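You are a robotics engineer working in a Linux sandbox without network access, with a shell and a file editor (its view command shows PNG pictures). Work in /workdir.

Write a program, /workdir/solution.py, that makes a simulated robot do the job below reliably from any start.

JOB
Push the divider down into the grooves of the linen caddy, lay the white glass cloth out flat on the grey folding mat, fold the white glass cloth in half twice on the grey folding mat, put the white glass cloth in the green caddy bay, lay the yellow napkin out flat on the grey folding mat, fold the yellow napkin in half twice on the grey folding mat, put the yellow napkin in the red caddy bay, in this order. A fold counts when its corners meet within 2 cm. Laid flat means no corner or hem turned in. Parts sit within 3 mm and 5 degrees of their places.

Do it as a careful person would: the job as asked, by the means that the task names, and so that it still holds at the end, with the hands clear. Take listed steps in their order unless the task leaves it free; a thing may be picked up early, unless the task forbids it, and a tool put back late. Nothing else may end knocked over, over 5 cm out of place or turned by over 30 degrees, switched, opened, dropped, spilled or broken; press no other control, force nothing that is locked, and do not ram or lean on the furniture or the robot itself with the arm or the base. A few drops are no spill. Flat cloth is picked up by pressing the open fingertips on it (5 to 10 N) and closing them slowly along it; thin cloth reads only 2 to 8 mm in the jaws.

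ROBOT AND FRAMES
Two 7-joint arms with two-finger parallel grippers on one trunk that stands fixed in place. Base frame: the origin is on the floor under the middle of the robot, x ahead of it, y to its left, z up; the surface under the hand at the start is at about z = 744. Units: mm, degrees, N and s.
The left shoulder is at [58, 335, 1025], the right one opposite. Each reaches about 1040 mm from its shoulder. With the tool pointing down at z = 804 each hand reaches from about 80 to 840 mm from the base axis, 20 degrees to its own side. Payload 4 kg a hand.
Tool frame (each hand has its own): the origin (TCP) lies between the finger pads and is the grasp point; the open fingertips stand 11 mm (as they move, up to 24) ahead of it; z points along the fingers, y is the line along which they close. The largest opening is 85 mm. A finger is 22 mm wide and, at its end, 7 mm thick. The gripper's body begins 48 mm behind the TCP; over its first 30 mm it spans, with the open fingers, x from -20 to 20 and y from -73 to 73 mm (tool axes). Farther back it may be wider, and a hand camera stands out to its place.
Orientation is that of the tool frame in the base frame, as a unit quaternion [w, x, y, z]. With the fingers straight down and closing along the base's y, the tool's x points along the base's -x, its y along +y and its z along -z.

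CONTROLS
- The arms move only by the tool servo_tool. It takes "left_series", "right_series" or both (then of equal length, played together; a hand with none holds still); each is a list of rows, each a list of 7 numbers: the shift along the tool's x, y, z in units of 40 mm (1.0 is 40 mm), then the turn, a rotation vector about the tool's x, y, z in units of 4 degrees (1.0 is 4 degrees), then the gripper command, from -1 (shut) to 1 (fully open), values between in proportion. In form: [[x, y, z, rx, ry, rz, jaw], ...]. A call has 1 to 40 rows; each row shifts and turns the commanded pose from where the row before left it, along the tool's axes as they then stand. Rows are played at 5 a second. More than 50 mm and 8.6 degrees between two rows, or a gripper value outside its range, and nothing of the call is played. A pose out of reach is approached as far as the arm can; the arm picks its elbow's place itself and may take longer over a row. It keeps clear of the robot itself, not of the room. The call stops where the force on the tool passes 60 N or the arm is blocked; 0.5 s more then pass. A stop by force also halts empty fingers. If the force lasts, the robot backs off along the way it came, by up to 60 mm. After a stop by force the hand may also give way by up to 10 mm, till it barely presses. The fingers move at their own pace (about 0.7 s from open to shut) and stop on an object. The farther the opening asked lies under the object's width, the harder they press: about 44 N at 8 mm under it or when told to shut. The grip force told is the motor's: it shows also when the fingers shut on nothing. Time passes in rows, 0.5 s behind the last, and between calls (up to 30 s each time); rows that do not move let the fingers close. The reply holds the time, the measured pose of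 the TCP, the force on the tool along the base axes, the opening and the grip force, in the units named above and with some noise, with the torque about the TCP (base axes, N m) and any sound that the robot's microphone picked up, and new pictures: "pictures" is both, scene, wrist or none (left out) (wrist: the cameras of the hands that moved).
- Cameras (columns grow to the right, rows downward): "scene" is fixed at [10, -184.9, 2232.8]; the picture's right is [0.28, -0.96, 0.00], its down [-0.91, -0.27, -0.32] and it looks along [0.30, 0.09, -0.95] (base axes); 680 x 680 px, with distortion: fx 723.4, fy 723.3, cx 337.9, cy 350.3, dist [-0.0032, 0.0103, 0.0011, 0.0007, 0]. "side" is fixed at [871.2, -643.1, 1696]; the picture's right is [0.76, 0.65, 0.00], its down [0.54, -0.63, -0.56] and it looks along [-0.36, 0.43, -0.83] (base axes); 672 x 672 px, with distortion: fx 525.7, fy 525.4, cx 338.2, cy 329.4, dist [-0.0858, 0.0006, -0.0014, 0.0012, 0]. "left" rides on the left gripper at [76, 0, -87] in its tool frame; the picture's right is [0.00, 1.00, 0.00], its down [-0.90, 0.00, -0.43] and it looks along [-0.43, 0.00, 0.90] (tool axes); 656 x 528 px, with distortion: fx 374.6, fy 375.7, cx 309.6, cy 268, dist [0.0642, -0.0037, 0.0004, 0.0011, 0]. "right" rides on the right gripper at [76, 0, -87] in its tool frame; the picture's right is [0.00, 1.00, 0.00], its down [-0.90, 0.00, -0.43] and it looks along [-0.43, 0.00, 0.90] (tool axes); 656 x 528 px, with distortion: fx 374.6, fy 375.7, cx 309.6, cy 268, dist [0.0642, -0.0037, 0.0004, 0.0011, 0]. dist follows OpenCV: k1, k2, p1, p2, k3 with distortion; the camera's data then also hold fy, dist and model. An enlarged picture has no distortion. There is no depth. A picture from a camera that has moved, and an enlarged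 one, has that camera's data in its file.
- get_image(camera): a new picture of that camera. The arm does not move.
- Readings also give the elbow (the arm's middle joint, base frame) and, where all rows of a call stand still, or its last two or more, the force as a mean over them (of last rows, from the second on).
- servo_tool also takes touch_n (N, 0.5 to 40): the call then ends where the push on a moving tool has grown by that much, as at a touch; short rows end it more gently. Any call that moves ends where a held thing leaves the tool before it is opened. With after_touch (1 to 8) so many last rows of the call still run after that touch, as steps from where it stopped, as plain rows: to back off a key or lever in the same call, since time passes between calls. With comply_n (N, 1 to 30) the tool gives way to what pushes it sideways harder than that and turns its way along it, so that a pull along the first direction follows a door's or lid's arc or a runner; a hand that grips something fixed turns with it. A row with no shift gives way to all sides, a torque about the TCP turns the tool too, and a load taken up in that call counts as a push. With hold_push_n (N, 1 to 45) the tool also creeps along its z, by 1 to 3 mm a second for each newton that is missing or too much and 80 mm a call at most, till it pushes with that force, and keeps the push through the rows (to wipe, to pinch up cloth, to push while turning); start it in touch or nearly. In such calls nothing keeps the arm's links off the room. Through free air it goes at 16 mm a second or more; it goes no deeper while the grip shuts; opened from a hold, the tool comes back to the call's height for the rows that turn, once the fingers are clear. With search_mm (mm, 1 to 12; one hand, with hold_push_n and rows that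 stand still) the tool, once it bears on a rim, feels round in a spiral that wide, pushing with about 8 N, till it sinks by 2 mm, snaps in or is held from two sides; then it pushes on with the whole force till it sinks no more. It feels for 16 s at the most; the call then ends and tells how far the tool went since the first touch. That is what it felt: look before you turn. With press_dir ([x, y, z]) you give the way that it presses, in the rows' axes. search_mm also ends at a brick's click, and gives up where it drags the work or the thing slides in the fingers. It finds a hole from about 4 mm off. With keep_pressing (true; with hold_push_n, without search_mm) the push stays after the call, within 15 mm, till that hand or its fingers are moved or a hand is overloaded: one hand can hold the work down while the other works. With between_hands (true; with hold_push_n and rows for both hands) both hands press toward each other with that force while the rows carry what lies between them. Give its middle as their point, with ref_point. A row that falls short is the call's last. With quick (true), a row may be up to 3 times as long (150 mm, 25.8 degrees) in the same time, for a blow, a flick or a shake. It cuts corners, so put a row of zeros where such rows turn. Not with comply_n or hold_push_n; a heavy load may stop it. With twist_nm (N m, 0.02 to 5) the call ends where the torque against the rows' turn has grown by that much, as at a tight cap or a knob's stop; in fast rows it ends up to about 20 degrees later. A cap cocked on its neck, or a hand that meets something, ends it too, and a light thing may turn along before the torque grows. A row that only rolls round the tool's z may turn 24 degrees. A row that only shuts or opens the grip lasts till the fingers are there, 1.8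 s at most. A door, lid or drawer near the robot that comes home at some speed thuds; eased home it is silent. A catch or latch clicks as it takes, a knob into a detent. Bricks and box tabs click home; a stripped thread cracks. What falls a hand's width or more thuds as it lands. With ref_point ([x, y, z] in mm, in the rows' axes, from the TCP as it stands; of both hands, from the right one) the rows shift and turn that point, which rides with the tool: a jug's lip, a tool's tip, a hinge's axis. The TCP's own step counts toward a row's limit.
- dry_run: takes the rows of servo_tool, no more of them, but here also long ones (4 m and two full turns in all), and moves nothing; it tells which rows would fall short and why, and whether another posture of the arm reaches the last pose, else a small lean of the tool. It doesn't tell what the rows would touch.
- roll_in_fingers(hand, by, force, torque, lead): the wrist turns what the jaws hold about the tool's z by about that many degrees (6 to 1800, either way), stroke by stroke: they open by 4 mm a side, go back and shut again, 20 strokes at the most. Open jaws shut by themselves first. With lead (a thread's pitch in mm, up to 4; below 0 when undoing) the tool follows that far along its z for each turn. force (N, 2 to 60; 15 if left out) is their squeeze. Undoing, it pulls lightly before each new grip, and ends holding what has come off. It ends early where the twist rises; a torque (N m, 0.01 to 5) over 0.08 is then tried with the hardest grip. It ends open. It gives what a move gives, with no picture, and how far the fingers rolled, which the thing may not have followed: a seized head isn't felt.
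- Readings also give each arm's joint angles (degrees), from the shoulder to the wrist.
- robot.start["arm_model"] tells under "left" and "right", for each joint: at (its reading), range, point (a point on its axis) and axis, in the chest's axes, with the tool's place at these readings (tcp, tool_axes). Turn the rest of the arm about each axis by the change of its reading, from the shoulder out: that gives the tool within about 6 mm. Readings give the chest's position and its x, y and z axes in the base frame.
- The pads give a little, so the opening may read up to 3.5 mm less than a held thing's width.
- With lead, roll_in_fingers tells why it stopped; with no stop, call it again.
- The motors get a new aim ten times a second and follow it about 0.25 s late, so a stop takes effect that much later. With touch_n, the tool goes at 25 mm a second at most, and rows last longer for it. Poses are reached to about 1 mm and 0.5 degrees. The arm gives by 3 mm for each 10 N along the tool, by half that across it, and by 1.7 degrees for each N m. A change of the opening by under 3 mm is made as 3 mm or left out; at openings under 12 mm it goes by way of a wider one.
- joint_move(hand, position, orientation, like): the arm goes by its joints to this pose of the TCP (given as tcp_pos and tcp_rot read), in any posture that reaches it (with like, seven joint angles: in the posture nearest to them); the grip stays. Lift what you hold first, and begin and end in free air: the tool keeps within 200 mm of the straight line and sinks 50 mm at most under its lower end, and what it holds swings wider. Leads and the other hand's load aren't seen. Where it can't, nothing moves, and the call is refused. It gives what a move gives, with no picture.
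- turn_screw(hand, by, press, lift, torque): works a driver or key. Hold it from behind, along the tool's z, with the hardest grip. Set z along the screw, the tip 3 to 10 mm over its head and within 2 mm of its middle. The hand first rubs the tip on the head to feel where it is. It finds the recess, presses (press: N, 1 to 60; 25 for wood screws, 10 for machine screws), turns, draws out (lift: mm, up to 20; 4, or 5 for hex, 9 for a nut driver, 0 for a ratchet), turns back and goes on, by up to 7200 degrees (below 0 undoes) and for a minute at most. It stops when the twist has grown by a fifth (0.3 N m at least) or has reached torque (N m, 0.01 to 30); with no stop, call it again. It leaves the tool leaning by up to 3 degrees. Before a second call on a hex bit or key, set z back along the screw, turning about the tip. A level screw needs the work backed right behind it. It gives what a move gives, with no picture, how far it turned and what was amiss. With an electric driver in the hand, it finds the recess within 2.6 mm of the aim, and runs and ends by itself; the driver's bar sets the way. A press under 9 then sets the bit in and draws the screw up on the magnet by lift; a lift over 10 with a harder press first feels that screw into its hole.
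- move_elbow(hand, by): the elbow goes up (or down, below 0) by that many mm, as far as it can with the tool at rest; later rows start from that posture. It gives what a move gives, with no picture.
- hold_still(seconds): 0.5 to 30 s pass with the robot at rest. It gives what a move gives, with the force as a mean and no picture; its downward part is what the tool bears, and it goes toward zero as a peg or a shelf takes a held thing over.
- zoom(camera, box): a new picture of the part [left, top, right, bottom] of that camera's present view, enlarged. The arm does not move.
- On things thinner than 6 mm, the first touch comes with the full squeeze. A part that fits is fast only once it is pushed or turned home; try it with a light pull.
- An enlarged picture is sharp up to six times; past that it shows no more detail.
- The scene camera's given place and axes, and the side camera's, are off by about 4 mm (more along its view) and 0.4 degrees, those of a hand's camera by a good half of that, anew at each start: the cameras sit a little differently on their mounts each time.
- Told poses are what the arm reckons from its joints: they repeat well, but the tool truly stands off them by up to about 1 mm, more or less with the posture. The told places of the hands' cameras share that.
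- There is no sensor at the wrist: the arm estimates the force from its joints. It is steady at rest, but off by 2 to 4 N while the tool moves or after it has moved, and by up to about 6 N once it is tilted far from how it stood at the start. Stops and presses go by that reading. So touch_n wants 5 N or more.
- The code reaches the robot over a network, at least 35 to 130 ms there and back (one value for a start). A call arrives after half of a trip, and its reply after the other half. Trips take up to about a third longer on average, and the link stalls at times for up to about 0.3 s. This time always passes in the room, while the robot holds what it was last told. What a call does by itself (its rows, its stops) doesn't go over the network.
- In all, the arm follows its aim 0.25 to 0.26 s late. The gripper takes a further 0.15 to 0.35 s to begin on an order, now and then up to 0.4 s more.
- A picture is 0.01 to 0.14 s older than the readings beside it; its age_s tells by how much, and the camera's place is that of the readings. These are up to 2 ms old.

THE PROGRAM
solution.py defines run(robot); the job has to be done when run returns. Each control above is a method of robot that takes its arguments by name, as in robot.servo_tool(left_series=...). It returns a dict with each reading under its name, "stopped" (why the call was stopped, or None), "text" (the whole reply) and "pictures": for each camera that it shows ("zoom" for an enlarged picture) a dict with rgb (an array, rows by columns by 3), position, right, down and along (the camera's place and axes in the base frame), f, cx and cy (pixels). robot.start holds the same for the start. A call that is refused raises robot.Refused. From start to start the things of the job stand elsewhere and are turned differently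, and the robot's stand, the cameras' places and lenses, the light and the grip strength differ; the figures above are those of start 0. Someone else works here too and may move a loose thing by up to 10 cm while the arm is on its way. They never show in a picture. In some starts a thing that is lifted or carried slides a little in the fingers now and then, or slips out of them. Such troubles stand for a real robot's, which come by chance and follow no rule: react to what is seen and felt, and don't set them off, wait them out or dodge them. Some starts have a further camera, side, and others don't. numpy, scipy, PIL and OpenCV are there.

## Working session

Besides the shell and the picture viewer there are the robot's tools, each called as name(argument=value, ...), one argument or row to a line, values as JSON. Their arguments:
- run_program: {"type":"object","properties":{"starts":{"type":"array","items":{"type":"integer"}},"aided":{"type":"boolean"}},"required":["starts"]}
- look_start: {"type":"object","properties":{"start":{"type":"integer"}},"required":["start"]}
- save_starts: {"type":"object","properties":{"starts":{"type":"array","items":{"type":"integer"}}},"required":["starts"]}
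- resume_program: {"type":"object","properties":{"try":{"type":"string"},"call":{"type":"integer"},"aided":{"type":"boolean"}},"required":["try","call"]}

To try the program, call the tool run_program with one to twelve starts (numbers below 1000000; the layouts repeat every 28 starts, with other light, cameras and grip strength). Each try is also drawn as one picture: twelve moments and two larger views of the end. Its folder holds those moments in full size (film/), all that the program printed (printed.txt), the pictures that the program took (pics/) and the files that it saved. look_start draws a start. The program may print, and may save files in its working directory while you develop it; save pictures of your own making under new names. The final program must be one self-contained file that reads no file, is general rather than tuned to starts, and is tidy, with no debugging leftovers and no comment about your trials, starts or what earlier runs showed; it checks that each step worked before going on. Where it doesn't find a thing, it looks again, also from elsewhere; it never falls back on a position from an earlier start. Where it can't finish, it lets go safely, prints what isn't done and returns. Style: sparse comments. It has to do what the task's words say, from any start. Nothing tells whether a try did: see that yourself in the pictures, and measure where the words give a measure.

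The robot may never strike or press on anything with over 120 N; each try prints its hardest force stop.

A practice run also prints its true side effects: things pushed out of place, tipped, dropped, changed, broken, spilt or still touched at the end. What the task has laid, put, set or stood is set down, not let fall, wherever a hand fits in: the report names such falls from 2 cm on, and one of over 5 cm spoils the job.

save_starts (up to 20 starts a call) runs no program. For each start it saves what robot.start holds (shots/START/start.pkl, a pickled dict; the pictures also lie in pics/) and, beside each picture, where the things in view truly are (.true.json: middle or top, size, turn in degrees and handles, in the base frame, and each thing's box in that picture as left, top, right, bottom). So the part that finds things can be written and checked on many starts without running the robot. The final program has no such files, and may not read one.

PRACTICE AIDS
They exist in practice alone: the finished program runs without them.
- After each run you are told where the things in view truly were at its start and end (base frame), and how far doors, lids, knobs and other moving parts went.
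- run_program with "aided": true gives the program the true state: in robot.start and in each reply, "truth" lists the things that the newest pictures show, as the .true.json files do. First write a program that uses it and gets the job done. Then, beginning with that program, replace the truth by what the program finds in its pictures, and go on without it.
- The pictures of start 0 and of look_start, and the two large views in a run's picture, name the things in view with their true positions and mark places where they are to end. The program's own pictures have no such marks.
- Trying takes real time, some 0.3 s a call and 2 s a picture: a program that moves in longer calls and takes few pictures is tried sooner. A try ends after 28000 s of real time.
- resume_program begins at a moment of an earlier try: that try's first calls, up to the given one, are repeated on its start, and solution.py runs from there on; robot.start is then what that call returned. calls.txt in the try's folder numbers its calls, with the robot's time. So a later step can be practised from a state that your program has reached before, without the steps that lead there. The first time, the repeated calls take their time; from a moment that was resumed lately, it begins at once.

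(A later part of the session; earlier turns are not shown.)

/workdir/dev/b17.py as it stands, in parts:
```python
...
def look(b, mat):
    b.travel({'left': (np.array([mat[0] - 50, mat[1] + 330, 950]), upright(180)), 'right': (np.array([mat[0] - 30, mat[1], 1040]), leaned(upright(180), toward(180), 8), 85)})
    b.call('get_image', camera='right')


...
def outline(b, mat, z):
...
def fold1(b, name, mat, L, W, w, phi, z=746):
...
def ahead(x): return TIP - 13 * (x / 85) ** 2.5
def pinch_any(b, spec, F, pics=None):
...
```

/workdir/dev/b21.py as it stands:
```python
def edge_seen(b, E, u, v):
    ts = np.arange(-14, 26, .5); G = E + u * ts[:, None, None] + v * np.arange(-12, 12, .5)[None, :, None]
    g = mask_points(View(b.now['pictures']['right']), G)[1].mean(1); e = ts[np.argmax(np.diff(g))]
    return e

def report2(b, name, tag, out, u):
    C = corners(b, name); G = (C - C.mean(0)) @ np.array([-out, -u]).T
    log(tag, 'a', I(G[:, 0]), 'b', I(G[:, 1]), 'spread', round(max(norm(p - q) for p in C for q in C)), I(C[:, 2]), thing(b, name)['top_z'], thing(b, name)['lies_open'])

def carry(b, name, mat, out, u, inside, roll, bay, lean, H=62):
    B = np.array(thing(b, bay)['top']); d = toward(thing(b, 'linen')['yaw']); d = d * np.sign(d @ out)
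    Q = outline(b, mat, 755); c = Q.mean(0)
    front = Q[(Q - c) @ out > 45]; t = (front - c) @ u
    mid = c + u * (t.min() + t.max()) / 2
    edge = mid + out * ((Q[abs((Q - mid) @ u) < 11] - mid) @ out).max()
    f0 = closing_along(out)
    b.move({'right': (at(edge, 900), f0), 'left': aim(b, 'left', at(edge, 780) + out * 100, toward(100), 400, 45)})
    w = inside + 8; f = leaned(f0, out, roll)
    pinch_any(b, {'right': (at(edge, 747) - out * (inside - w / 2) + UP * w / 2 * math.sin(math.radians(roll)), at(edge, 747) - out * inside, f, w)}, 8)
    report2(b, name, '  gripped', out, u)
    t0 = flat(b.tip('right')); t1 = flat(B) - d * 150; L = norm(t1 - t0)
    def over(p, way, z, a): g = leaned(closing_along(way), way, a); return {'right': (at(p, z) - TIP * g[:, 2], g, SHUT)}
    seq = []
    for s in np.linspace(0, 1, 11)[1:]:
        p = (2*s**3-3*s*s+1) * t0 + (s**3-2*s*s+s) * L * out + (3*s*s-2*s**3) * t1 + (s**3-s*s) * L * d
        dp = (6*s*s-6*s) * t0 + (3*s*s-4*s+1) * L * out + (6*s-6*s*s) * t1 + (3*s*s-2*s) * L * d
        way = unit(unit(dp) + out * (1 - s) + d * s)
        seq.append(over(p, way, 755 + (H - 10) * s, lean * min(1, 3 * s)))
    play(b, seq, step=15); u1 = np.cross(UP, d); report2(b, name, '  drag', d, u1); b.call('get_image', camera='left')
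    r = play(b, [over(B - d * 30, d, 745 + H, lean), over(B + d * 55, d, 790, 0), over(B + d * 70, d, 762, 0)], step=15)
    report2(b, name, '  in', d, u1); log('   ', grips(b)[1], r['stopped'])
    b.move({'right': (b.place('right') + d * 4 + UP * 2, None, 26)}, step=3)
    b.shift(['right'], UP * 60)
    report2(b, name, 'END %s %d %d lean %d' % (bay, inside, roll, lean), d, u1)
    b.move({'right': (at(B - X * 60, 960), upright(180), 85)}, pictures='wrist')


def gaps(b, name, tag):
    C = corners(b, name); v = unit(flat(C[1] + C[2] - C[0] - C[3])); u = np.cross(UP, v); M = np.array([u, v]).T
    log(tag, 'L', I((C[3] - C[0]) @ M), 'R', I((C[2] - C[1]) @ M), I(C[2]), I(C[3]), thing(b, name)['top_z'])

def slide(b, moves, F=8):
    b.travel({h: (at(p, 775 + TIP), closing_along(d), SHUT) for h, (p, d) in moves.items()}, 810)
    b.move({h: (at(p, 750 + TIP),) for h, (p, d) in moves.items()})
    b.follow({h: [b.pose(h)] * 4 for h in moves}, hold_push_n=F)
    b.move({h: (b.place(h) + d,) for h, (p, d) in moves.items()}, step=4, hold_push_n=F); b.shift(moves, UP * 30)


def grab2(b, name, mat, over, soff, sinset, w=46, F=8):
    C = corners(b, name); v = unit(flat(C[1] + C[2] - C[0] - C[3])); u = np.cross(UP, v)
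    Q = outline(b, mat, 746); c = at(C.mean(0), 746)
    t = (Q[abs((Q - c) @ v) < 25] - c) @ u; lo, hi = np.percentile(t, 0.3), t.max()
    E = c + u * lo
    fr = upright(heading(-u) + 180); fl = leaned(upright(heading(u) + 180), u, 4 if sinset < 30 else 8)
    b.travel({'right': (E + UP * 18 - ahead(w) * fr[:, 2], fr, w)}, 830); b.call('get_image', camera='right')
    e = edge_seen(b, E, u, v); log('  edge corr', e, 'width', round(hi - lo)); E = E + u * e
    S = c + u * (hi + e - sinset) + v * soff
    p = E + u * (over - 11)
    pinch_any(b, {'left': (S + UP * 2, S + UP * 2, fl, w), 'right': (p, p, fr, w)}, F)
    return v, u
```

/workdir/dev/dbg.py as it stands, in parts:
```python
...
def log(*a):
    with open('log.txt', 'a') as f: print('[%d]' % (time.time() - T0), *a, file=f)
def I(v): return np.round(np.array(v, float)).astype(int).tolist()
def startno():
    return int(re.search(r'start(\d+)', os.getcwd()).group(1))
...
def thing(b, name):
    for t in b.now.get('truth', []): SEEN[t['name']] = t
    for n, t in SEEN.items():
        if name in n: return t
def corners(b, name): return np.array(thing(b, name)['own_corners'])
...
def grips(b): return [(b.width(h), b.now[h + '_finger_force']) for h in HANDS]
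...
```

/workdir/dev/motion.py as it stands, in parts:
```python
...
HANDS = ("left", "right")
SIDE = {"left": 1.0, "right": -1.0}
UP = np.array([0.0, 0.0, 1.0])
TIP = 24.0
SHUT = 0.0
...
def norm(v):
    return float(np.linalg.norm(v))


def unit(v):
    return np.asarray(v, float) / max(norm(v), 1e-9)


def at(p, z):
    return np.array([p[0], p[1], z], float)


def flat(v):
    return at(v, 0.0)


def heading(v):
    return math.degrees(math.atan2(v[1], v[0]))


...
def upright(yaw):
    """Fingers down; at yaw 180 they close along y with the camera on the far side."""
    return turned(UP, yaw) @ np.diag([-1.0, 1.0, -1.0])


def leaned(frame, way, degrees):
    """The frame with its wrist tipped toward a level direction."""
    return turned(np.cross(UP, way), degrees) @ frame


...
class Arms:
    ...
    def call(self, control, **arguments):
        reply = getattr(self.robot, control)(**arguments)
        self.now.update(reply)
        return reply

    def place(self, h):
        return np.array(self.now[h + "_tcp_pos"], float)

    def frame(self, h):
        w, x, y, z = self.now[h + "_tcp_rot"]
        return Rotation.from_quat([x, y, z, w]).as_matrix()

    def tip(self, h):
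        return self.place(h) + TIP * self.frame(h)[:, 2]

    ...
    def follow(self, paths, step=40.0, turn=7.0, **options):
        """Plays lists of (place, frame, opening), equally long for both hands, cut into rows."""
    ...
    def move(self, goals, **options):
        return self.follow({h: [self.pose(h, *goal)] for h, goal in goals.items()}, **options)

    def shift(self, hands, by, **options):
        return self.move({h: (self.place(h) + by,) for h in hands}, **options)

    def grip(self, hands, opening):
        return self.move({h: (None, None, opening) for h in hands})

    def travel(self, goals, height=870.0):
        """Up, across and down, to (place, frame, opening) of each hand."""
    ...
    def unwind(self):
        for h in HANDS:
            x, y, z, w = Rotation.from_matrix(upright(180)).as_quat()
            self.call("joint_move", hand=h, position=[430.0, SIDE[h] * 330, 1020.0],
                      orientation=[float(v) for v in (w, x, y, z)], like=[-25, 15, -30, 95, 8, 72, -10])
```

run_program(
  starts=[11,39,67,95,123,151],
  aided=true,
)

```text
start 11: the program ran to its end; ended at 111 s after 38 calls; force stops 0; side effects: none; picture: runs/028_start11/film.png
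truly, at the start (base frame, mm): linen caddy middle [528.0, -486.0, 761.0], turned -80.0 degrees; divider middle [715.0, -19.0, 781.0], turned -75.0 degrees; white glass cloth middle [453.0, 321.0, 741.0], its own corners [[297.0, 499.0, 741.0], [320.0, 139.0, 741.0], [600.0, 148.0, 741.0], [576.0, 509.0, 741.0]], 100% lying open; grey folding mat top [485.0, -95.0, 744.0], turned -90.0 degrees; green caddy bay top [429.0, -503.0, 747.0], turned -80.0 degrees; yellow napkin middle [661.0, 326.0, 740.0], its own corners [[515.0, 493.0, 741.0], [495.0, 192.0, 741.0], [798.0, 166.0, 741.0], [817.0, 468.0, 742.0]], 100% lying open; red caddy bay top [626.0, -469.0, 747.0], turned -80.0 degrees; slotted rest middle [715.0, -19.0, 752.0], turned -75.0 degrees
truly, at the end (base frame, mm): linen caddy middle [528.0, -486.0, 761.0], turned -80.0 degrees; divider middle [715.0, -19.0, 781.0], turned -75.0 degrees; white glass cloth middle [497.0, -26.0, 753.0], its own corners [[397.0, -120.0, 745.0], [402.0, -113.0, 747.0], [598.0, -125.0, 745.0], [563.0, -36.0, 745.0]], 37% lying open; grey folding mat top [485.0, -95.0, 744.0], turned -90.0 degrees; green caddy bay top [429.0, -503.0, 747.0], turned -80.0 degrees; yellow napkin middle [661.0, 326.0, 740.0], its own corners [[515.0, 493.0, 741.0], [495.0, 192.0, 741.0], [798.0, 166.0, 741.0], [817.0, 468.0, 742.0]], 100% lying open; red caddy bay top [626.0, -469.0, 747.0], turned -80.0 degrees; slotted rest middle [715.0, -19.0, 752.0], turned -75.0 degrees

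start 39: the program ran to its end; ended at 127 s after 46 calls; force stops 0; side effects: none; picture: runs/028_start39/film.png
truly, at the start (base frame, mm): linen caddy middle [528.0, -486.0, 761.0], turned -80.0 degrees; divider middle [715.0, -19.0, 781.0], turned -75.0 degrees; white glass cloth middle [453.0, 321.0, 741.0], its own corners [[297.0, 499.0, 741.0], [320.0, 139.0, 741.0], [600.0, 148.0, 741.0], [576.0, 509.0, 741.0]], 100% lying open; grey folding mat top [485.0, -95.0, 744.0], turned -90.0 degrees; green caddy bay top [429.0, -503.0, 747.0], turned -80.0 degrees; yellow napkin middle [661.0, 326.0, 740.0], its own corners [[515.0, 493.0, 741.0], [495.0, 192.0, 741.0], [798.0, 166.0, 741.0], [817.0, 468.0, 742.0]], 100% lying open; red caddy bay top [626.0, -469.0, 747.0], turned -80.0 degrees; slotted rest middle [715.0, -19.0, 752.0], turned -75.0 degrees
truly, at the end (base frame, mm): linen caddy middle [528.0, -486.0, 761.0], turned -80.0 degrees; divider middle [715.0, -19.0, 781.0], turned -75.0 degrees; white glass cloth middle [447.0, -19.0, 749.0], its own corners [[370.0, -97.0, 745.0], [386.0, -97.0, 750.0], [388.0, -118.0, 745.0], [392.0, -111.0, 745.0]], 29% lying open; grey folding mat top [485.0, -95.0, 744.0], turned -90.0 degrees; green caddy bay top [429.0, -503.0, 747.0], turned -80.0 degrees; yellow napkin middle [661.0, 326.0, 740.0], its own corners [[515.0, 493.0, 741.0], [495.0, 192.0, 741.0], [798.0, 166.0, 741.0], [817.0, 468.0, 742.0]], 100% lying open; red caddy bay top [626.0, -469.0, 747.0], turned -80.0 degrees; slotted rest middle [715.0, -19.0, 752.0], turned -75.0 degrees

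start 67: the program ran to its end; ended at 105 s after 38 calls; force stops 0; side effects: none; picture: runs/028_start67/film.png
truly, at the start (base frame, mm): linen caddy middle [528.0, -486.0, 761.0], turned -80.0 degrees; divider middle [715.0, -19.0, 781.0], turned -75.0 degrees; white glass cloth middle [453.0, 321.0, 741.0], its own corners [[297.0, 499.0, 741.0], [320.0, 139.0, 741.0], [600.0, 148.0, 741.0], [576.0, 509.0, 741.0]], 100% lying open; grey folding mat top [485.0, -95.0, 744.0], turned -90.0 degrees; green caddy bay top [429.0, -503.0, 747.0], turned -80.0 degrees; yellow napkin middle [661.0, 326.0, 740.0], its own corners [[515.0, 493.0, 741.0], [495.0, 192.0, 741.0], [798.0, 166.0, 741.0], [817.0, 468.0, 742.0]], 100% lying open; red caddy bay top [626.0, -469.0, 747.0], turned -80.0 degrees; slotted rest middle [715.0, -19.0, 752.0], turned -75.0 degrees
truly, at the end (base frame, mm): linen caddy middle [528.0, -486.0, 761.0], turned -80.0 degrees; divider middle [715.0, -19.0, 781.0], turned -75.0 degrees; white glass cloth middle [462.0, -26.0, 750.0], its own corners [[389.0, -112.0, 745.0], [407.0, -110.0, 751.0], [409.0, -127.0, 745.0], [415.0, -118.0, 745.0]], 29% lying open; grey folding mat top [485.0, -95.0, 744.0], turned -90.0 degrees; green caddy bay top [429.0, -503.0, 747.0], turned -80.0 degrees; yellow napkin middle [661.0, 326.0, 740.0], its own corners [[515.0, 493.0, 741.0], [495.0, 191.0, 741.0], [798.0, 166.0, 741.0], [817.0, 468.0, 742.0]], 100% lying open; red caddy bay top [626.0, -469.0, 747.0], turned -80.0 degrees; slotted rest middle [715.0, -19.0, 752.0], turned -75.0 degrees

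start 95: the program ran to its end; ended at 121 s after 46 calls; force stops 0; side effects: none; picture: runs/028_start95/film.png
truly, at the start (base frame, mm): linen caddy middle [528.0, -486.0, 761.0], turned -80.0 degrees; divider middle [715.0, -19.0, 781.0], turned -75.0 degrees; white glass cloth middle [453.0, 321.0, 741.0], its own corners [[297.0, 499.0, 741.0], [320.0, 139.0, 741.0], [600.0, 148.0, 741.0], [576.0, 509.0, 741.0]], 100% lying open; grey folding mat top [485.0, -95.0, 744.0], turned -90.0 degrees; green caddy bay top [429.0, -503.0, 747.0], turned -80.0 degrees; yellow napkin middle [661.0, 326.0, 740.0], its own corners [[515.0, 493.0, 741.0], [495.0, 192.0, 741.0], [798.0, 166.0, 741.0], [817.0, 468.0, 742.0]], 100% lying open; red caddy bay top [626.0, -469.0, 747.0], turned -80.0 degrees; slotted rest middle [715.0, -19.0, 752.0], turned -75.0 degrees
truly, at the end (base frame, mm): linen caddy middle [528.0, -486.0, 761.0], turned -80.0 degrees; divider middle [715.0, -19.0, 781.0], turned -75.0 degrees; white glass cloth middle [450.0, -18.0, 750.0], its own corners [[370.0, -97.0, 745.0], [400.0, -102.0, 750.0], [405.0, -120.0, 745.0], [397.0, -115.0, 745.0]], 29% lying open; grey folding mat top [485.0, -95.0, 744.0], turned -90.0 degrees; green caddy bay top [429.0, -503.0, 747.0], turned -80.0 degrees; yellow napkin middle [661.0, 326.0, 740.0], its own corners [[515.0, 493.0, 741.0], [495.0, 192.0, 741.0], [798.0, 166.0, 741.0], [817.0, 468.0, 742.0]], 100% lying open; red caddy bay top [626.0, -469.0, 747.0], turned -80.0 degrees; slotted rest middle [715.0, -19.0, 752.0], turned -75.0 degrees

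start 123: the program ran to its end; ended at 103 s after 38 calls; force stops 0; side effects: none; picture: runs/028_start123/film.png
truly, at the start (base frame, mm): linen caddy middle [528.0, -486.0, 761.0], turned -80.0 degrees; divider middle [715.0, -19.0, 781.0], turned -75.0 degrees; white glass cloth middle [453.0, 321.0, 741.0], its own corners [[297.0, 499.0, 741.0], [320.0, 139.0, 741.0], [600.0, 148.0, 741.0], [576.0, 509.0, 741.0]], 100% lying open; grey folding mat top [485.0, -95.0, 744.0], turned -90.0 degrees; green caddy bay top [429.0, -503.0, 747.0], turned -80.0 degrees; yellow napkin middle [661.0, 326.0, 740.0], its own corners [[515.0, 493.0, 741.0], [495.0, 192.0, 741.0], [798.0, 166.0, 741.0], [817.0, 468.0, 742.0]], 100% lying open; red caddy bay top [626.0, -469.0, 747.0], turned -80.0 degrees; leaflet middle [864.0, -378.0, 873.0], turned -91.0 degrees; slotted rest middle [715.0, -19.0, 752.0], turned -75.0 degrees
truly, at the end (base frame, mm): linen caddy middle [528.0, -486.0, 761.0], turned -80.0 degrees; divider middle [715.0, -19.0, 781.0], turned -75.0 degrees; white glass cloth middle [451.0, -21.0, 749.0], its own corners [[389.0, -113.0, 746.0], [390.0, -99.0, 750.0], [394.0, -118.0, 747.0], [401.0, -114.0, 746.0]], 28% lying open; grey folding mat top [485.0, -95.0, 744.0], turned -90.0 degrees; green caddy bay top [429.0, -503.0, 747.0], turned -80.0 degrees; yellow napkin middle [660.0, 326.0, 740.0], its own corners [[515.0, 493.0, 741.0], [495.0, 192.0, 741.0], [798.0, 166.0, 741.0], [817.0, 468.0, 742.0]], 100% lying open; red caddy bay top [626.0, -469.0, 747.0], turned -80.0 degrees; slotted rest middle [715.0, -19.0, 752.0], turned -75.0 degrees

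start 151: the program ran to its end; ended at 125 s after 46 calls; force stops 0; side effects: none; picture: runs/028_start151/film.png
truly, at the start (base frame, mm): linen caddy middle [528.0, -486.0, 761.0], turned -80.0 degrees; divider middle [715.0, -19.0, 781.0], turned -75.0 degrees; white glass cloth middle [453.0, 321.0, 741.0], its own corners [[297.0, 499.0, 741.0], [320.0, 139.0, 741.0], [600.0, 148.0, 741.0], [576.0, 509.0, 741.0]], 100% lying open; grey folding mat top [485.0, -95.0, 744.0], turned -90.0 degrees; green caddy bay top [429.0, -503.0, 747.0], turned -80.0 degrees; yellow napkin middle [661.0, 326.0, 740.0], its own corners [[515.0, 493.0, 741.0], [495.0, 192.0, 741.0], [798.0, 166.0, 741.0], [817.0, 468.0, 742.0]], 100% lying open; red caddy bay top [626.0, -469.0, 747.0], turned -80.0 degrees; slotted rest middle [715.0, -19.0, 752.0], turned -75.0 degrees; leaflet middle [864.0, -378.0, 873.0], turned -91.0 degrees
truly, at the end (base frame, mm): linen caddy middle [528.0, -486.0, 761.0], turned -80.0 degrees; divider middle [715.0, -19.0, 781.0], turned -75.0 degrees; white glass cloth middle [453.0, -16.0, 752.0], its own corners [[383.0, -103.0, 745.0], [395.0, -74.0, 750.0], [400.0, -119.0, 746.0], [403.0, -117.0, 745.0]], 27% lying open; grey folding mat top [485.0, -95.0, 744.0], turned -90.0 degrees; green caddy bay top [429.0, -503.0, 747.0], turned -80.0 degrees; yellow napkin middle [661.0, 326.0, 740.0], its own corners [[515.0, 493.0, 741.0], [495.0, 192.0, 741.0], [798.0, 166.0, 741.0], [817.0, 468.0, 742.0]], 100% lying open; red caddy bay top [626.0, -469.0, 747.0], turned -80.0 degrees; slotted rest middle [715.0, -19.0, 752.0], turned -75.0 degrees
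```

```bash
cd /workdir; for s in 11 67 123 39 95 151; do echo == $s; tail -n +7 runs/028_start$s/log.txt | grep -v -e err -e edge; done
```

```text
== 11
[142] gaps L [5, 14] R [4, 8] [450, -287, 745] [367, 59, 745] 760.0
[148] lean
[208]   pinch [(2.4, 11.8, 747), (4.3, 5.4, 748)] 774.0
[216] lift (200, 40) s [43, 354, 377, 30] b [71, 56, 42, 47] z [0, 0, 0, 0] spread 347 
[247] R hang (-30, 197) s [-44, -29, 31, -44] b [59, 57, -73, -102] z [29, 38, 0, -4] spread 165 [(2.4, 11.8), (2.4, 26.7)]
[272]     (165, 75) s [27, 48, 24, -5] b [61, 57, -80, -129] z [0, 0, 0, -4] spread 194 
[283]     (235, 28) s [81, 95, 28, 48] b [73, 65, -104, -135] z [0, 0, 0, 0] spread 211 
[290]     (265, 10) s [105, 120, 54, 79] b [73, 65, -104, -137] z [0, 0, 0, 1] spread 211 
[322] L hang (-30, 197) s [4, -2, 60, 102] b [58, 52, -111, -114] z [30, 39, 0, 0] spread 200 [(2.4, 10.8), (2.4, 27.1)]
[326]     (165, 75) s [6, 0, 60, 102] b [51, 44, -112, -114] z [22, 30, 0, 0] spread 192 
[353]     (235, 28) s [75, 79, 59, 124] b [60, 57, -112, -117] z [0, 2, 0, 1] spread 184 
[360]     (265, 10) s [101, 107, 62, 150] b [64, 58, -122, -116] z [0, 2, 0, 0] spread 190 
[377] FOLD2 a [-1, -7, 51, -44] b [95, 89, -99, -86] spread 201 [745, 747, 745, 745] 778.0 0.37
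== 67
[121] gaps L [4, 12] R [5, 6] [453, -289, 745] [364, 55, 745] 761.0
[128] lean
[187]   pinch [(4.0, 5.4, 747), (4.0, 8.3, 748)] 765.0
[199] lift (200, 40) s [39, 349, 360, 41] b [58, 60, 55, 49] z [1, 2, 0, 0] spread 322 
[248] R hang (-30, 197) s [-49, -24, -28, -50] b [58, 47, 39, 39] z [31, 36, 19, 26] spread 30 [(1.9, 32.2), (3.7, 6.6)]
[276]     (165, 75) s [28, 51, 26, 24] b [69, 48, 36, 48] z [0, 0, 0, 1] spread 34 
[288]     (235, 28) s [78, 92, 71, 73] b [70, 48, 37, 48] z [0, 0, 0, 2] spread 34 
[296]     (265, 10) s [101, 112, 93, 97] b [63, 45, 34, 43] z [0, 0, 1, 2] spread 31 
[339] L hang (-30, 197) s [41, 31, 36, 43] b [67, 53, 42, 42] z [32, 37, 19, 25] spread 28 [(1.9, 31.5), (3.7, 6.7)]
[347]     (165, 75) s [24, 14, 19, 32] b [58, 47, 37, 37] z [24, 30, 13, 18] spread 24 
[378]     (235, 28) s [88, 79, 70, 79] b [62, 51, 45, 36] z [0, 5, 0, 0] spread 27 
[386]     (265, 10) s [111, 105, 94, 101] b [67, 53, 49, 43] z [0, 5, 0, 0] spread 26 
[402] FOLD2 a [-9, -6, 11, 4] b [14, -4, -1, -9] spread 27 [745, 751, 745, 745] 773.0 0.29
== 123
[115] gaps L [6, 12] R [5, 9] [449, -289, 745] [367, 61, 745] 760.0
[121] lean
[174]   pinch [(2.4, 7.7, 747), (4.0, 26.8, 748)] 766.0
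[181] lift (200, 40) s [39, 337, 356, 42] b [58, 68, 58, 48] z [1, 0, 0, 0] spread 318 
[212] R hang (-30, 197) s [-49, -32, -36, -45] b [51, 58, 48, 48] z [30, 45, 25, 30] spread 24 [(2.4, 7.9), (3.6, 26.6)]
[236]     (165, 75) s [29, 69, 32, 31] b [66, 65, 54, 58] z [2, 0, 0, 2] spread 40 
[248]     (235, 28) s [75, 100, 77, 78] b [60, 61, 52, 54] z [2, 0, 0, 2] spread 25 
[256]     (265, 10) s [99, 121, 100, 101] b [59, 62, 53, 53] z [3, 0, 0, 2] spread 22 
[287] L hang (-30, 197) s [32, 16, 24, 35] b [58, 61, 53, 48] z [30, 46, 26, 30] spread 28 [(2.4, 8.3), (3.6, 26.8)]
[292]     (165, 75) s [24, 14, 19, 25] b [51, 56, 47, 43] z [23, 37, 18, 22] spread 23 
[319]     (235, 28) s [93, 93, 79, 88] b [59, 66, 61, 49] z [1, 5, 0, 1] spread 18 
[327]     (265, 10) s [110, 118, 101, 106] b [62, 65, 60, 51] z [1, 6, 2, 1] spread 19 
[343] FOLD2 a [1, -12, 7, 5] b [5, 1, 1, -7] spread 20 [746, 750, 747, 746] 768.0 0.28
== 39
[126] gaps L [6, 11] R [4, 9] [446, -289, 745] [366, 62, 745] 759.0
[132] regrip
[183]   pinch [(2.3, 7.4, 747), (3.0, 3.8, 746)] 781.0
[263]   regrip [(2.3, 7.1), (3.4, 3.0)]
[269] lift (200, 40) s [47, 338, 356, 45] b [58, 65, 59, 50] z [0, 1, 0, 0] spread 311 
[299] R hang (-30, 197) s [-80, -30, -36, -50] b [69, 64, 55, 56] z [56, 57, 33, 37] spread 52 [(2.3, 7.4), (3.4, 2.5)]
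[325]     (165, 75) s [46, 74, 31, 32] b [79, 62, 51, 61] z [0, 0, 0, 1] spread 44 
[337]     (235, 28) s [94, 108, 77, 79] b [80, 65, 55, 63] z [0, 0, 0, 1] spread 32 
[345]     (265, 10) s [118, 129, 101, 103] b [79, 66, 58, 63] z [0, 0, 0, 1] spread 29 
[379] L hang (-30, 197) s [43, 10, 26, 34] b [84, 64, 63, 61] z [47, 48, 27, 30] spread 39 [(2.3, 7.1), (3.4, 2.8)]
[393]     (165, 75) s [28, 6, 14, 18] b [81, 61, 61, 61] z [40, 41, 20, 23] spread 32 
[420]     (235, 28) s [107, 90, 75, 85] b [74, 60, 61, 54] z [0, 4, 0, 0] spread 34 
[430]     (265, 10) s [129, 120, 103, 110] b [80, 66, 66, 61] z [0, 5, 0, 0] spread 29 
[448] FOLD2 a [-12, -8, 13, 7] b [12, -4, -1, -7] spread 28 [745, 750, 745, 745] 768.0 0.29
== 95
[126] gaps L [-2, 16] R [6, 12] [452, -289, 745] [367, 58, 745] 759.0
[132] regrip
[182]   pinch [(2.4, 7.9, 747), (2.9, 7.7, 745)] 781.0
[235]   regrip [(2.4, 8.0), (3.1, 11.3)]
[241] lift (200, 40) s [47, 337, 359, 46] b [59, 61, 55, 54] z [1, 1, 0, 0] spread 313 
[268] R hang (-30, 197) s [-32, -25, -33, -49] b [91, 65, 57, 65] z [75, 57, 34, 38] spread 53 [(2.4, 7.4), (3.1, 11.8)]
[294]     (165, 75) s [70, 66, 34, 35] b [100, 64, 53, 73] z [0, 0, 0, 0] spread 59 
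[306]     (235, 28) s [115, 109, 80, 81] b [99, 65, 56, 74] z [0, 0, 0, 1] spread 56 
[314]     (265, 10) s [140, 135, 106, 107] b [98, 67, 60, 72] z [0, 0, 0, 1] spread 51 
[345] L hang (-30, 197) s [43, 24, 31, 41] b [90, 62, 58, 63] z [56, 49, 28, 30] spread 44 [(2.4, 7.3), (3.1, 11.7)]
[352]     (165, 75) s [31, 14, 21, 34] b [86, 61, 56, 61] z [49, 43, 22, 24] spread 42 
[379]     (235, 28) s [111, 90, 76, 82] b [80, 55, 52, 57] z [0, 4, 0, 0] spread 45 
[388]     (265, 10) s [133, 118, 101, 107] b [84, 59, 56, 63] z [0, 5, 0, 0] spread 43 
[404] FOLD2 a [-16, -5, 14, 7] b [20, -8, -9, -2] spread 42 [745, 750, 745, 745] 771.0 0.29
== 151
[123] gaps L [6, 11] R [4, 9] [450, -291, 745] [366, 59, 745] 759.0
[129] regrip
[217]   pinch [(2.4, 22.4, 748), (2.7, 9.3, 745)] 787.0
[280]   regrip [(2.0, 22.0), (3.2, 6.3)]
[287] lift (200, 40) s [55, 324, 357, 46] b [67, 53, 40, 54] z [1, 0, 0, 0] spread 310 
[320] R hang (-30, 197) s [-78, -22, -21, -53] b [53, 51, 38, 48] z [49, 69, 33, 36] spread 61 [(2.0, 21.7), (3.2, 5.8)]
[349]     (165, 75) s [36, 103, 43, 30] b [67, 49, 28, 57] z [0, 0, 0, 0] spread 73 
[361]     (235, 28) s [83, 127, 81, 77] b [69, 46, 29, 61] z [0, 0, 0, 0] spread 52 
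[370]     (265, 10) s [112, 142, 104, 105] b [70, 49, 37, 65] z [0, 0, 0, 0] spread 41 
[404] L hang (-30, 197) s [53, 36, 44, 44] b [64, 55, 47, 54] z [40, 64, 30, 31] spread 36 [(2.0, 21.9), (3.2, 6.6)]
[411]     (165, 75) s [44, 19, 34, 36] b [63, 55, 46, 53] z [35, 59, 24, 26] spread 39 
[440]     (235, 28) s [100, 107, 75, 80] b [62, 59, 55, 41] z [0, 5, 0, 0] spread 33 
[451]     (265, 10) s [123, 136, 103, 105] b [70, 61, 55, 52] z [0, 4, 1, 0] spread 34 
[467] FOLD2 a [-3, -28, 16, 15] b [12, -7, -1, -4] spread 45 [745, 750, 746, 745] 779.0 0.27
```

```bash
cd /workdir
cat > dev/e23.py <<'E'

def grab3(b, name, mat, over, sinset, soff, w=46, F=8):
    C = corners(b, name); v = unit(flat(C[1] + C[2] - C[0] - C[3])); u = np.cross(UP, v)
    Q = outline(b, mat, 746); c = at(C.mean(0), 746)
    t = (Q[abs((Q - c) @ v) < 25] - c) @ u; lo, hi = np.percentile(t, 0.3), t.max()
    E = c + u * lo
    f0 = upright(heading(-u) + 180); fl = leaned(upright(heading(u) + 180), u, 4)
    b.travel({'right': (E + UP * 18 - ahead(w) * f0[:, 2], f0, w)}, 830); b.call('get_image', camera='right')
    e = edge_seen(b, E, u, v); log('  edge corr', e, 'width', round(hi - lo)); E = E + u * e
    S = c + u * (hi + e - sinset) + v * soff
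    p = E + u * (over - 11)
    pinch_any(b, {'left': (S + UP * 2, S + UP * 2, fl, w), 'right': (p, p, f0, w)}, F)
    return v, u

def run(robot):
    b = Arms(robot); k = startno() // 28 % 6; name = 'white'
    mat = np.array(thing(b, 'mat')['top'])
    b.unwind()
    fold1(b, name, mat, 280, 360, 46, 14, 742)
    gaps(b, name, 'gaps')
    C = corners(b, name); v = unit(flat(C[1] + C[2] - C[0] - C[3])); u = np.cross(UP, v)
    slide(b, {'right': (C.mean(0) + u * 85, u * 9)})
    gaps(b, name, 'slid')
    look(b, mat)
    sinset = [16, 23][k % 2]; log('sinset', sinset)
    v, u = grab3(b, name, mat, 11, sinset, -2)
    P = {h: at(b.tip(h), 745) for h in HANDS}; R = {h: b.frame(h) for h in HANDS}; c = (P['left'] + P['right']) / 2
    def go(d, points, tag=None, **kw):
        o = 200
        r = b.follow({h: [(P[h] + d * (s - o) + UP * z - TIP * R[h][:, 2], R[h], SHUT) for s, z in points] for h in HANDS}, **kw)
        if r['stopped']: log('STOP', r['stopped'])
        if tag:
            C = corners(b, name); log(tag, points[-1], 's', I((C - c) @ d + o), 'b', I((C - c) @ -u), 'z', I(C[:, 2] - 745), 'spread', round(max(norm(p - q) for p in C for q in C)), grips(b) if 'hang' in tag else '')
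    go(v, [(200, 197), (-25, 197)], 'hang', step=18)
    go(v, [(0, 165), (45, 158), (225, 28), (250, 10)], 'down', step=14)
    b.grip(HANDS, 26); b.move({h: (b.place(h) + u * SIDE[h] * 28 + UP * 10,) for h in HANDS}, step=10); b.shift(HANDS, UP * 50)
    report2(b, name, 'FOLD2', v, u)
    look(b, mat)
    carry(b, name, mat, v, u, 20, 5, 'green', 0)
E
cat dev/motion.py dev/view.py dev/dbg.py dev/b17.py dev/b21.py dev/e23.py > solution.py; python -c "import solution"
```

```text
(no output)
```

run_program(
  starts=[11,39,67,95,123,151],
  aided=true,
)

```text
start 11: the program ran to its end; ended at 133 s after 46 calls; force stops 0; side effects: none; picture: runs/029_start11/film.png
truly, at the start (base frame, mm): linen caddy middle [528.0, -486.0, 761.0], turned -80.0 degrees; divider middle [715.0, -19.0, 781.0], turned -75.0 degrees; white glass cloth middle [453.0, 321.0, 741.0], its own corners [[297.0, 499.0, 741.0], [320.0, 139.0, 741.0], [600.0, 148.0, 741.0], [576.0, 509.0, 741.0]], 100% lying open; grey folding mat top [485.0, -95.0, 744.0], turned -90.0 degrees; green caddy bay top [429.0, -503.0, 747.0], turned -80.0 degrees; yellow napkin middle [661.0, 326.0, 740.0], its own corners [[515.0, 493.0, 741.0], [495.0, 192.0, 741.0], [798.0, 166.0, 741.0], [817.0, 468.0, 742.0]], 100% lying open; red caddy bay top [626.0, -469.0, 747.0], turned -80.0 degrees; slotted rest middle [715.0, -19.0, 752.0], turned -75.0 degrees
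truly, at the end (base frame, mm): linen caddy middle [528.0, -486.0, 761.0], turned -80.0 degrees; divider middle [715.0, -19.0, 781.0], turned -75.0 degrees; white glass cloth middle [440.0, -479.0, 755.0], its own corners [[321.0, -426.0, 747.0], [335.0, -428.0, 748.0], [476.0, -377.0, 796.0], [435.0, -391.0, 781.0]], 35% lying open; grey folding mat top [485.0, -95.0, 744.0], turned -90.0 degrees; green caddy bay top [429.0, -503.0, 747.0], turned -80.0 degrees; yellow napkin middle [660.0, 326.0, 740.0], its own corners [[515.0, 493.0, 741.0], [495.0, 192.0, 741.0], [798.0, 166.0, 741.0], [817.0, 468.0, 742.0]], 100% lying open; red caddy bay top [626.0, -469.0, 747.0], turned -80.0 degrees; slotted rest middle [715.0, -19.0, 752.0], turned -75.0 degrees

start 39: the program ran to its end; ended at 129 s after 46 calls; force stops 0; side effects: none; picture: runs/029_start39/film.png
truly, at the start (base frame, mm): linen caddy middle [528.0, -486.0, 761.0], turned -80.0 degrees; divider middle [715.0, -19.0, 781.0], turned -75.0 degrees; white glass cloth middle [453.0, 321.0, 741.0], its own corners [[297.0, 499.0, 741.0], [320.0, 139.0, 741.0], [600.0, 148.0, 741.0], [576.0, 509.0, 741.0]], 100% lying open; grey folding mat top [485.0, -95.0, 744.0], turned -90.0 degrees; green caddy bay top [429.0, -503.0, 747.0], turned -80.0 degrees; yellow napkin middle [661.0, 326.0, 740.0], its own corners [[515.0, 493.0, 741.0], [495.0, 192.0, 741.0], [798.0, 166.0, 741.0], [817.0, 468.0, 742.0]], 100% lying open; red caddy bay top [626.0, -469.0, 747.0], turned -80.0 degrees; slotted rest middle [715.0, -19.0, 752.0], turned -75.0 degrees
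truly, at the end (base frame, mm): linen caddy middle [528.0, -486.0, 761.0], turned -80.0 degrees; divider middle [715.0, -19.0, 781.0], turned -75.0 degrees; white glass cloth middle [426.0, -492.0, 751.0], its own corners [[337.0, -420.0, 749.0], [357.0, -419.0, 748.0], [355.0, -410.0, 750.0], [352.0, -410.0, 751.0]], 28% lying open; grey folding mat top [485.0, -95.0, 744.0], turned -90.0 degrees; green caddy bay top [429.0, -503.0, 747.0], turned -80.0 degrees; yellow napkin middle [661.0, 326.0, 740.0], its own corners [[515.0, 493.0, 741.0], [495.0, 192.0, 741.0], [798.0, 166.0, 741.0], [817.0, 468.0, 742.0]], 100% lying open; red caddy bay top [626.0, -469.0, 747.0], turned -80.0 degrees; slotted rest middle [715.0, -19.0, 752.0], turned -75.0 degrees

start 67: the program ran to its end; ended at 132 s after 46 calls; force stops 0; side effects: none; picture: runs/029_start67/film.png
truly, at the start (base frame, mm): linen caddy middle [528.0, -486.0, 761.0], turned -80.0 degrees; divider middle [715.0, -19.0, 781.0], turned -75.0 degrees; white glass cloth middle [453.0, 321.0, 741.0], its own corners [[297.0, 499.0, 741.0], [320.0, 139.0, 741.0], [600.0, 148.0, 741.0], [576.0, 509.0, 741.0]], 100% lying open; grey folding mat top [485.0, -95.0, 744.0], turned -90.0 degrees; green caddy bay top [429.0, -503.0, 747.0], turned -80.0 degrees; yellow napkin middle [661.0, 326.0, 740.0], its own corners [[515.0, 493.0, 741.0], [495.0, 192.0, 741.0], [798.0, 166.0, 741.0], [817.0, 468.0, 742.0]], 100% lying open; red caddy bay top [626.0, -469.0, 747.0], turned -80.0 degrees; slotted rest middle [715.0, -19.0, 752.0], turned -75.0 degrees
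truly, at the end (base frame, mm): linen caddy middle [528.0, -486.0, 761.0], turned -80.0 degrees; divider middle [715.0, -19.0, 781.0], turned -75.0 degrees; white glass cloth middle [421.0, -499.0, 753.0], its own corners [[337.0, -426.0, 750.0], [348.0, -441.0, 748.0], [359.0, -420.0, 748.0], [326.0, -429.0, 748.0]], 28% lying open; grey folding mat top [485.0, -95.0, 744.0], turned -90.0 degrees; green caddy bay top [429.0, -503.0, 747.0], turned -80.0 degrees; yellow napkin middle [661.0, 326.0, 740.0], its own corners [[515.0, 493.0, 741.0], [495.0, 192.0, 741.0], [798.0, 166.0, 741.0], [817.0, 468.0, 742.0]], 100% lying open; red caddy bay top [626.0, -469.0, 747.0], turned -80.0 degrees; slotted rest middle [715.0, -19.0, 752.0], turned -75.0 degrees

start 95: the program ran to its end; ended at 123 s after 46 calls; force stops 0; side effects: none; picture: runs/029_start95/film.png
truly, at the start (base frame, mm): linen caddy middle [528.0, -486.0, 761.0], turned -80.0 degrees; divider middle [715.0, -19.0, 781.0], turned -75.0 degrees; white glass cloth middle [453.0, 321.0, 741.0], its own corners [[297.0, 499.0, 741.0], [320.0, 139.0, 741.0], [600.0, 148.0, 741.0], [576.0, 509.0, 741.0]], 100% lying open; grey folding mat top [485.0, -95.0, 744.0], turned -90.0 degrees; green caddy bay top [429.0, -503.0, 747.0], turned -80.0 degrees; yellow napkin middle [661.0, 326.0, 740.0], its own corners [[515.0, 493.0, 741.0], [495.0, 192.0, 741.0], [798.0, 166.0, 741.0], [817.0, 468.0, 742.0]], 100% lying open; red caddy bay top [626.0, -469.0, 747.0], turned -80.0 degrees; slotted rest middle [715.0, -19.0, 752.0], turned -75.0 degrees
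truly, at the end (base frame, mm): linen caddy middle [528.0, -486.0, 761.0], turned -80.0 degrees; divider middle [715.0, -19.0, 781.0], turned -75.0 degrees; white glass cloth middle [426.0, -492.0, 751.0], its own corners [[336.0, -421.0, 749.0], [356.0, -420.0, 748.0], [357.0, -411.0, 749.0], [350.0, -413.0, 751.0]], 29% lying open; grey folding mat top [485.0, -95.0, 744.0], turned -90.0 degrees; green caddy bay top [429.0, -503.0, 747.0], turned -80.0 degrees; yellow napkin middle [661.0, 326.0, 740.0], its own corners [[515.0, 493.0, 741.0], [495.0, 192.0, 741.0], [798.0, 166.0, 741.0], [817.0, 468.0, 742.0]], 100% lying open; red caddy bay top [626.0, -469.0, 747.0], turned -80.0 degrees; slotted rest middle [715.0, -19.0, 752.0], turned -75.0 degrees

start 123: the program ran to its end; ended at 122 s after 46 calls; force stops 0; side effects: none; picture: runs/029_start123/film.png
truly, at the start (base frame, mm): linen caddy middle [528.0, -486.0, 761.0], turned -80.0 degrees; divider middle [715.0, -19.0, 781.0], turned -75.0 degrees; white glass cloth middle [453.0, 321.0, 741.0], its own corners [[297.0, 499.0, 741.0], [320.0, 139.0, 741.0], [600.0, 148.0, 741.0], [576.0, 509.0, 741.0]], 100% lying open; grey folding mat top [485.0, -95.0, 744.0], turned -90.0 degrees; green caddy bay top [429.0, -503.0, 747.0], turned -80.0 degrees; yellow napkin middle [661.0, 326.0, 740.0], its own corners [[515.0, 493.0, 741.0], [495.0, 192.0, 741.0], [798.0, 166.0, 741.0], [817.0, 468.0, 742.0]], 100% lying open; red caddy bay top [626.0, -469.0, 747.0], turned -80.0 degrees; leaflet middle [864.0, -378.0, 873.0], turned -91.0 degrees; slotted rest middle [715.0, -19.0, 752.0], turned -75.0 degrees
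truly, at the end (base frame, mm): linen caddy middle [528.0, -486.0, 761.0], turned -80.0 degrees; divider middle [715.0, -19.0, 781.0], turned -75.0 degrees; white glass cloth middle [427.0, -493.0, 751.0], its own corners [[337.0, -425.0, 748.0], [350.0, -428.0, 748.0], [349.0, -416.0, 750.0], [358.0, -412.0, 751.0]], 28% lying open; grey folding mat top [485.0, -95.0, 744.0], turned -90.0 degrees; green caddy bay top [429.0, -503.0, 747.0], turned -80.0 degrees; yellow napkin middle [661.0, 326.0, 740.0], its own corners [[515.0, 493.0, 741.0], [495.0, 192.0, 741.0], [798.0, 166.0, 741.0], [817.0, 468.0, 742.0]], 100% lying open; red caddy bay top [626.0, -469.0, 747.0], turned -80.0 degrees; slotted rest middle [715.0, -19.0, 752.0], turned -75.0 degrees

start 151: the program ran to its end; ended at 129 s after 46 calls; force stops 0; side effects: none; picture: runs/029_start151/film.png
truly, at the start (base frame, mm): linen caddy middle [528.0, -486.0, 761.0], turned -80.0 degrees; divider middle [715.0, -19.0, 781.0], turned -75.0 degrees; white glass cloth middle [453.0, 321.0, 741.0], its own corners [[297.0, 499.0, 741.0], [320.0, 139.0, 741.0], [600.0, 148.0, 741.0], [576.0, 509.0, 741.0]], 100% lying open; grey folding mat top [485.0, -95.0, 744.0], turned -90.0 degrees; green caddy bay top [429.0, -503.0, 747.0], turned -80.0 degrees; yellow napkin middle [661.0, 326.0, 740.0], its own corners [[515.0, 493.0, 741.0], [495.0, 192.0, 741.0], [798.0, 166.0, 741.0], [817.0, 468.0, 742.0]], 100% lying open; red caddy bay top [626.0, -469.0, 747.0], turned -80.0 degrees; slotted rest middle [715.0, -19.0, 752.0], turned -75.0 degrees; leaflet middle [864.0, -378.0, 873.0], turned -91.0 degrees
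truly, at the end (base frame, mm): linen caddy middle [528.0, -486.0, 761.0], turned -80.0 degrees; divider middle [715.0, -19.0, 781.0], turned -75.0 degrees; white glass cloth middle [429.0, -492.0, 752.0], its own corners [[350.0, -414.0, 749.0], [352.0, -423.0, 748.0], [354.0, -409.0, 749.0], [371.0, -406.0, 751.0]], 27% lying open; grey folding mat top [485.0, -95.0, 744.0], turned -90.0 degrees; green caddy bay top [429.0, -503.0, 747.0], turned -80.0 degrees; yellow napkin middle [661.0, 326.0, 740.0], its own corners [[515.0, 493.0, 741.0], [495.0, 192.0, 741.0], [798.0, 166.0, 741.0], [817.0, 468.0, 742.0]], 100% lying open; red caddy bay top [626.0, -469.0, 747.0], turned -80.0 degrees; slotted rest middle [715.0, -19.0, 752.0], turned -75.0 degrees
```

```bash
cd /workdir; for s in 11 67 123 39 95 151; do echo == $s; tail -n +7 runs/029_start$s/log.txt | grep -v -e err ; done
```

```text
== 11
[142] gaps L [5, 15] R [5, 8] [450, -287, 745] [367, 58, 745] 761.0
[157] slid L [2, 13] R [4, 11] [450, -287, 745] [367, 58, 745] 758.0
[163] sinset 16
[172]   edge corr 4.5 width 145
[232]   pinch [(7.6, 22.2, 746), (2.7, 6.9, 746)] 768.0
[257] hang (-25, 197) s [-43, -28, 10, -18] b [58, 43, -93, -44] z [25, 28, 0, -4] spread 162 [(2.4, 8.1), (2.4, 6.2)]
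[280] down (250, 10) s [82, 92, 56, 49] b [62, 50, -119, -54] z [0, 0, 0, 0] spread 183 
[291] FOLD2 a [-12, -23, 14, 21] b [78, 65, -104, -39] spread 184 [745, 745, 745, 745] 785.0 0.35
[342]   pinch [(4.9, 6.2, 745)] 787.0
[342]   gripped a [-12, -22, 15, 20] b [78, 65, -104, -39] spread 184 [745, 745, 745, 745] 787.0 0.35
[363]   drag a [-2, -9, 0, 11] b [81, 68, -103, -45] spread 184 [745, 745, 745, 745] 817.0 0.32
[385]   in a [-8, -12, 13, 7] b [73, 59, -88, -45] spread 169 [748, 748, 796, 781] 796.0 0.33
[385]     (1.9, 27.0) None
[393] END green 20 5 lean 0 a [-8, -12, 13, 7] b [73, 60, -88, -45] spread 170 [747, 748, 796, 781] 796.0 0.35
== 67
[133] gaps L [6, 10] R [3, 9] [450, -290, 745] [367, 61, 745] 759.0
[148] slid L [4, 8] R [2, 12] [450, -289, 745] [367, 61, 745] 760.0
[154] sinset 16
[163]   edge corr -5.0 width 143
[218]   pinch [(7.1, 22.0, 746), (2.5, 12.5, 746)] 772.0
[245] hang (-25, 197) s [-47, -16, -26, -45] b [50, 27, 38, 65] z [33, 33, 28, 33] spread 47 [(2.5, 6.8), (2.5, 11.4)]
[271] down (250, 10) s [83, 105, 88, 83] b [44, 38, 19, 58] z [1, 0, 0, 0] spread 39 
[284] FOLD2 a [7, -15, 2, 7] b [4, -2, -20, 18] spread 39 [746, 745, 745, 745] 776.0 0.28
[349]   pinch [(5.9, 10.6, 747)] 781.0
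[349]   gripped a [7, -14, 2, 5] b [5, -3, -21, 19] spread 41 [746, 745, 745, 745] 781.0 0.26
[374]   drag a [4, -13, 2, 6] b [3, -1, -20, 18] spread 39 [747, 745, 745, 745] 826.0 0.24
[398]   in a [4, -13, 6, 3] b [5, -3, -18, 16] spread 34 [750, 748, 748, 748] 784.0 0.26
[398]     (2.5, 32.3) None
[406] END green 20 5 lean 0 a [4, -13, 6, 3] b [5, -3, -18, 16] spread 34 [750, 748, 748, 748] 779.0 0.28
== 123
[126] gaps L [7, 11] R [3, 8] [448, -290, 745] [365, 59, 745] 759.0
[143] slid L [5, 8] R [2, 11] [448, -290, 745] [365, 59, 745] 759.0
[150] sinset 16
[157]   edge corr -2.0 width 143
[202]   pinch [(7.6, 21.0, 747), (4.0, 3.2, 746)] 777.0
[228] hang (-25, 197) s [-57, -27, -29, -56] b [57, 51, 60, 46] z [31, 32, 25, 30] spread 31 [(2.4, 5.6), (2.0, 27.1)]
[255] down (250, 10) s [83, 99, 90, 87] b [50, 48, 48, 39] z [2, 0, 2, 3] spread 16 
[271] FOLD2 a [7, -9, 0, 3] b [5, 2, 2, -8] spread 17 [747, 745, 747, 748] 779.0 0.26
[307]   pinch [(2.0, 26.9, 746)] 777.0
[307]   gripped a [2, -8, 1, 4] b [8, 1, 1, -9] spread 17 [747, 745, 746, 748] 777.0 0.25
[330]   drag a [0, -6, 2, 4] b [11, 1, -1, -11] spread 22 [745, 745, 746, 748] 817.0 0.23
[353]   in a [-3, -7, 4, 7] b [12, 1, -1, -11] spread 25 [748, 748, 750, 751] 776.0 0.27
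[353]     (2.0, 26.4) None
[359] END green 20 5 lean 0 a [-3, -8, 4, 6] b [12, 0, -1, -11] spread 25 [748, 748, 750, 751] 770.0 0.28
== 39
[131] gaps L [7, 9] R [4, 9] [449, -291, 745] [364, 61, 745] 759.0
[146] slid L [4, 7] R [3, 11] [449, -290, 745] [364, 60, 745] 761.0
[153] sinset 23
[161]   edge corr -3.5 width 144
[208]   pinch [(2.3, 4.6, 746), (2.7, 4.7, 746)] 776.0
[233] hang (-25, 197) s [-47, -20, -25, -44] b [57, 38, 45, 50] z [32, 33, 27, 33] spread 33 [(2.3, 3.6), (2.7, 4.1)]
[261] down (250, 10) s [81, 92, 86, 87] b [56, 43, 46, 48] z [3, 0, 2, 2] spread 17 
[271] FOLD2 a [5, -5, 1, -1] b [7, -5, -3, 1] spread 17 [748, 745, 747, 747] 770.0 0.26
[318]   pinch [(3.0, 11.2, 746)] 773.0
[318]   gripped a [-1, -3, 3, 1] b [11, -6, -4, 0] spread 17 [747, 745, 747, 748] 773.0 0.26
[340]   drag a [1, -4, 2, 1] b [11, -5, -4, -2] spread 17 [748, 745, 747, 748] 816.0 0.23
[364]   in a [-3, -5, 4, 4] b [14, -6, -6, -3] spread 21 [750, 748, 750, 751] 775.0 0.27
[364]     (2.3, 9.4) None
[372] END green 20 5 lean 0 a [-3, -5, 4, 4] b [14, -6, -6, -3] spread 21 [749, 748, 750, 751] 772.0 0.28
== 95
[132] gaps L [5, 12] R [4, 8] [451, -288, 745] [368, 60, 745] 759.0
[147] slid L [4, 10] R [3, 11] [451, -288, 745] [368, 60, 745] 759.0
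[154] sinset 23
[162]   edge corr -5.5 width 144
[203]   pinch [(2.4, 8.8, 746), (3.1, 6.6, 745)] 775.0
[227] hang (-25, 197) s [-55, -24, -27, -50] b [59, 42, 46, 55] z [30, 31, 24, 31] spread 35 [(2.4, 8.0), (2.9, 4.5)]
[253] down (250, 10) s [80, 89, 83, 85] b [54, 41, 41, 48] z [2, 0, 2, 2] spread 16 
[264] FOLD2 a [4, -5, 1, 0] b [9, -5, -6, 2] spread 17 [747, 745, 747, 747] 765.0 0.28
[301]   pinch [(1.9, 36.1, 746)] 775.0
[301]   gripped a [0, -3, 3, 1] b [10, -6, -6, 2] spread 17 [747, 745, 747, 747] 775.0 0.27
[323]   drag a [1, -4, 2, 2] b [12, -5, -7, 0] spread 18 [747, 745, 747, 748] 817.0 0.23
[346]   in a [-2, -5, 3, 3] b [14, -6, -8, -1] spread 23 [749, 748, 749, 751] 775.0 0.28
[346]     (1.9, 35.9) None
[353] END green 20 5 lean 0 a [-2, -5, 4, 3] b [14, -6, -8, -1] spread 23 [749, 748, 749, 751] 773.0 0.29
== 151
[148] gaps L [4, 10] R [4, 10] [451, -293, 745] [364, 58, 745] 760.0
[168] slid L [2, 8] R [2, 15] [451, -293, 745] [364, 58, 745] 763.0
[175] sinset 23
[183]   edge corr 0.0 width 145
[226]   pinch [(4.4, 7.4, 747), (3.6, 7.3, 745)] 776.0
[250] hang (-25, 197) s [-58, -31, -38, -47] b [53, 63, 56, 45] z [29, 46, 27, 31] spread 34 [(2.4, 3.5), (2.7, 5.1)]
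[275] down (250, 10) s [81, 100, 85, 87] b [44, 52, 48, 31] z [2, 0, 0, 2] spread 24 
[288] FOLD2 a [8, -11, 2, 1] b [1, 7, 4, -12] spread 23 [746, 745, 745, 747] 779.0 0.27
[320]   pinch [(2.0, 21.8, 746)] 776.0
[320]   gripped a [2, -9, 4, 3] b [4, 6, 3, -13] spread 24 [748, 745, 745, 748] 776.0 0.26
[342]   drag a [3, -8, 5, -1] b [3, 9, 2, -14] spread 25 [747, 745, 745, 748] 817.0 0.24
[367]   in a [0, -9, 4, 4] b [7, 6, 2, -15] spread 26 [749, 748, 749, 751] 781.0 0.26
[367]     (2.0, 21.7) None
[373] END green 20 5 lean 0 a [0, -9, 4, 4] b [7, 6, 2, -15] spread 26 [749, 748, 749, 751] 781.0 0.27
```

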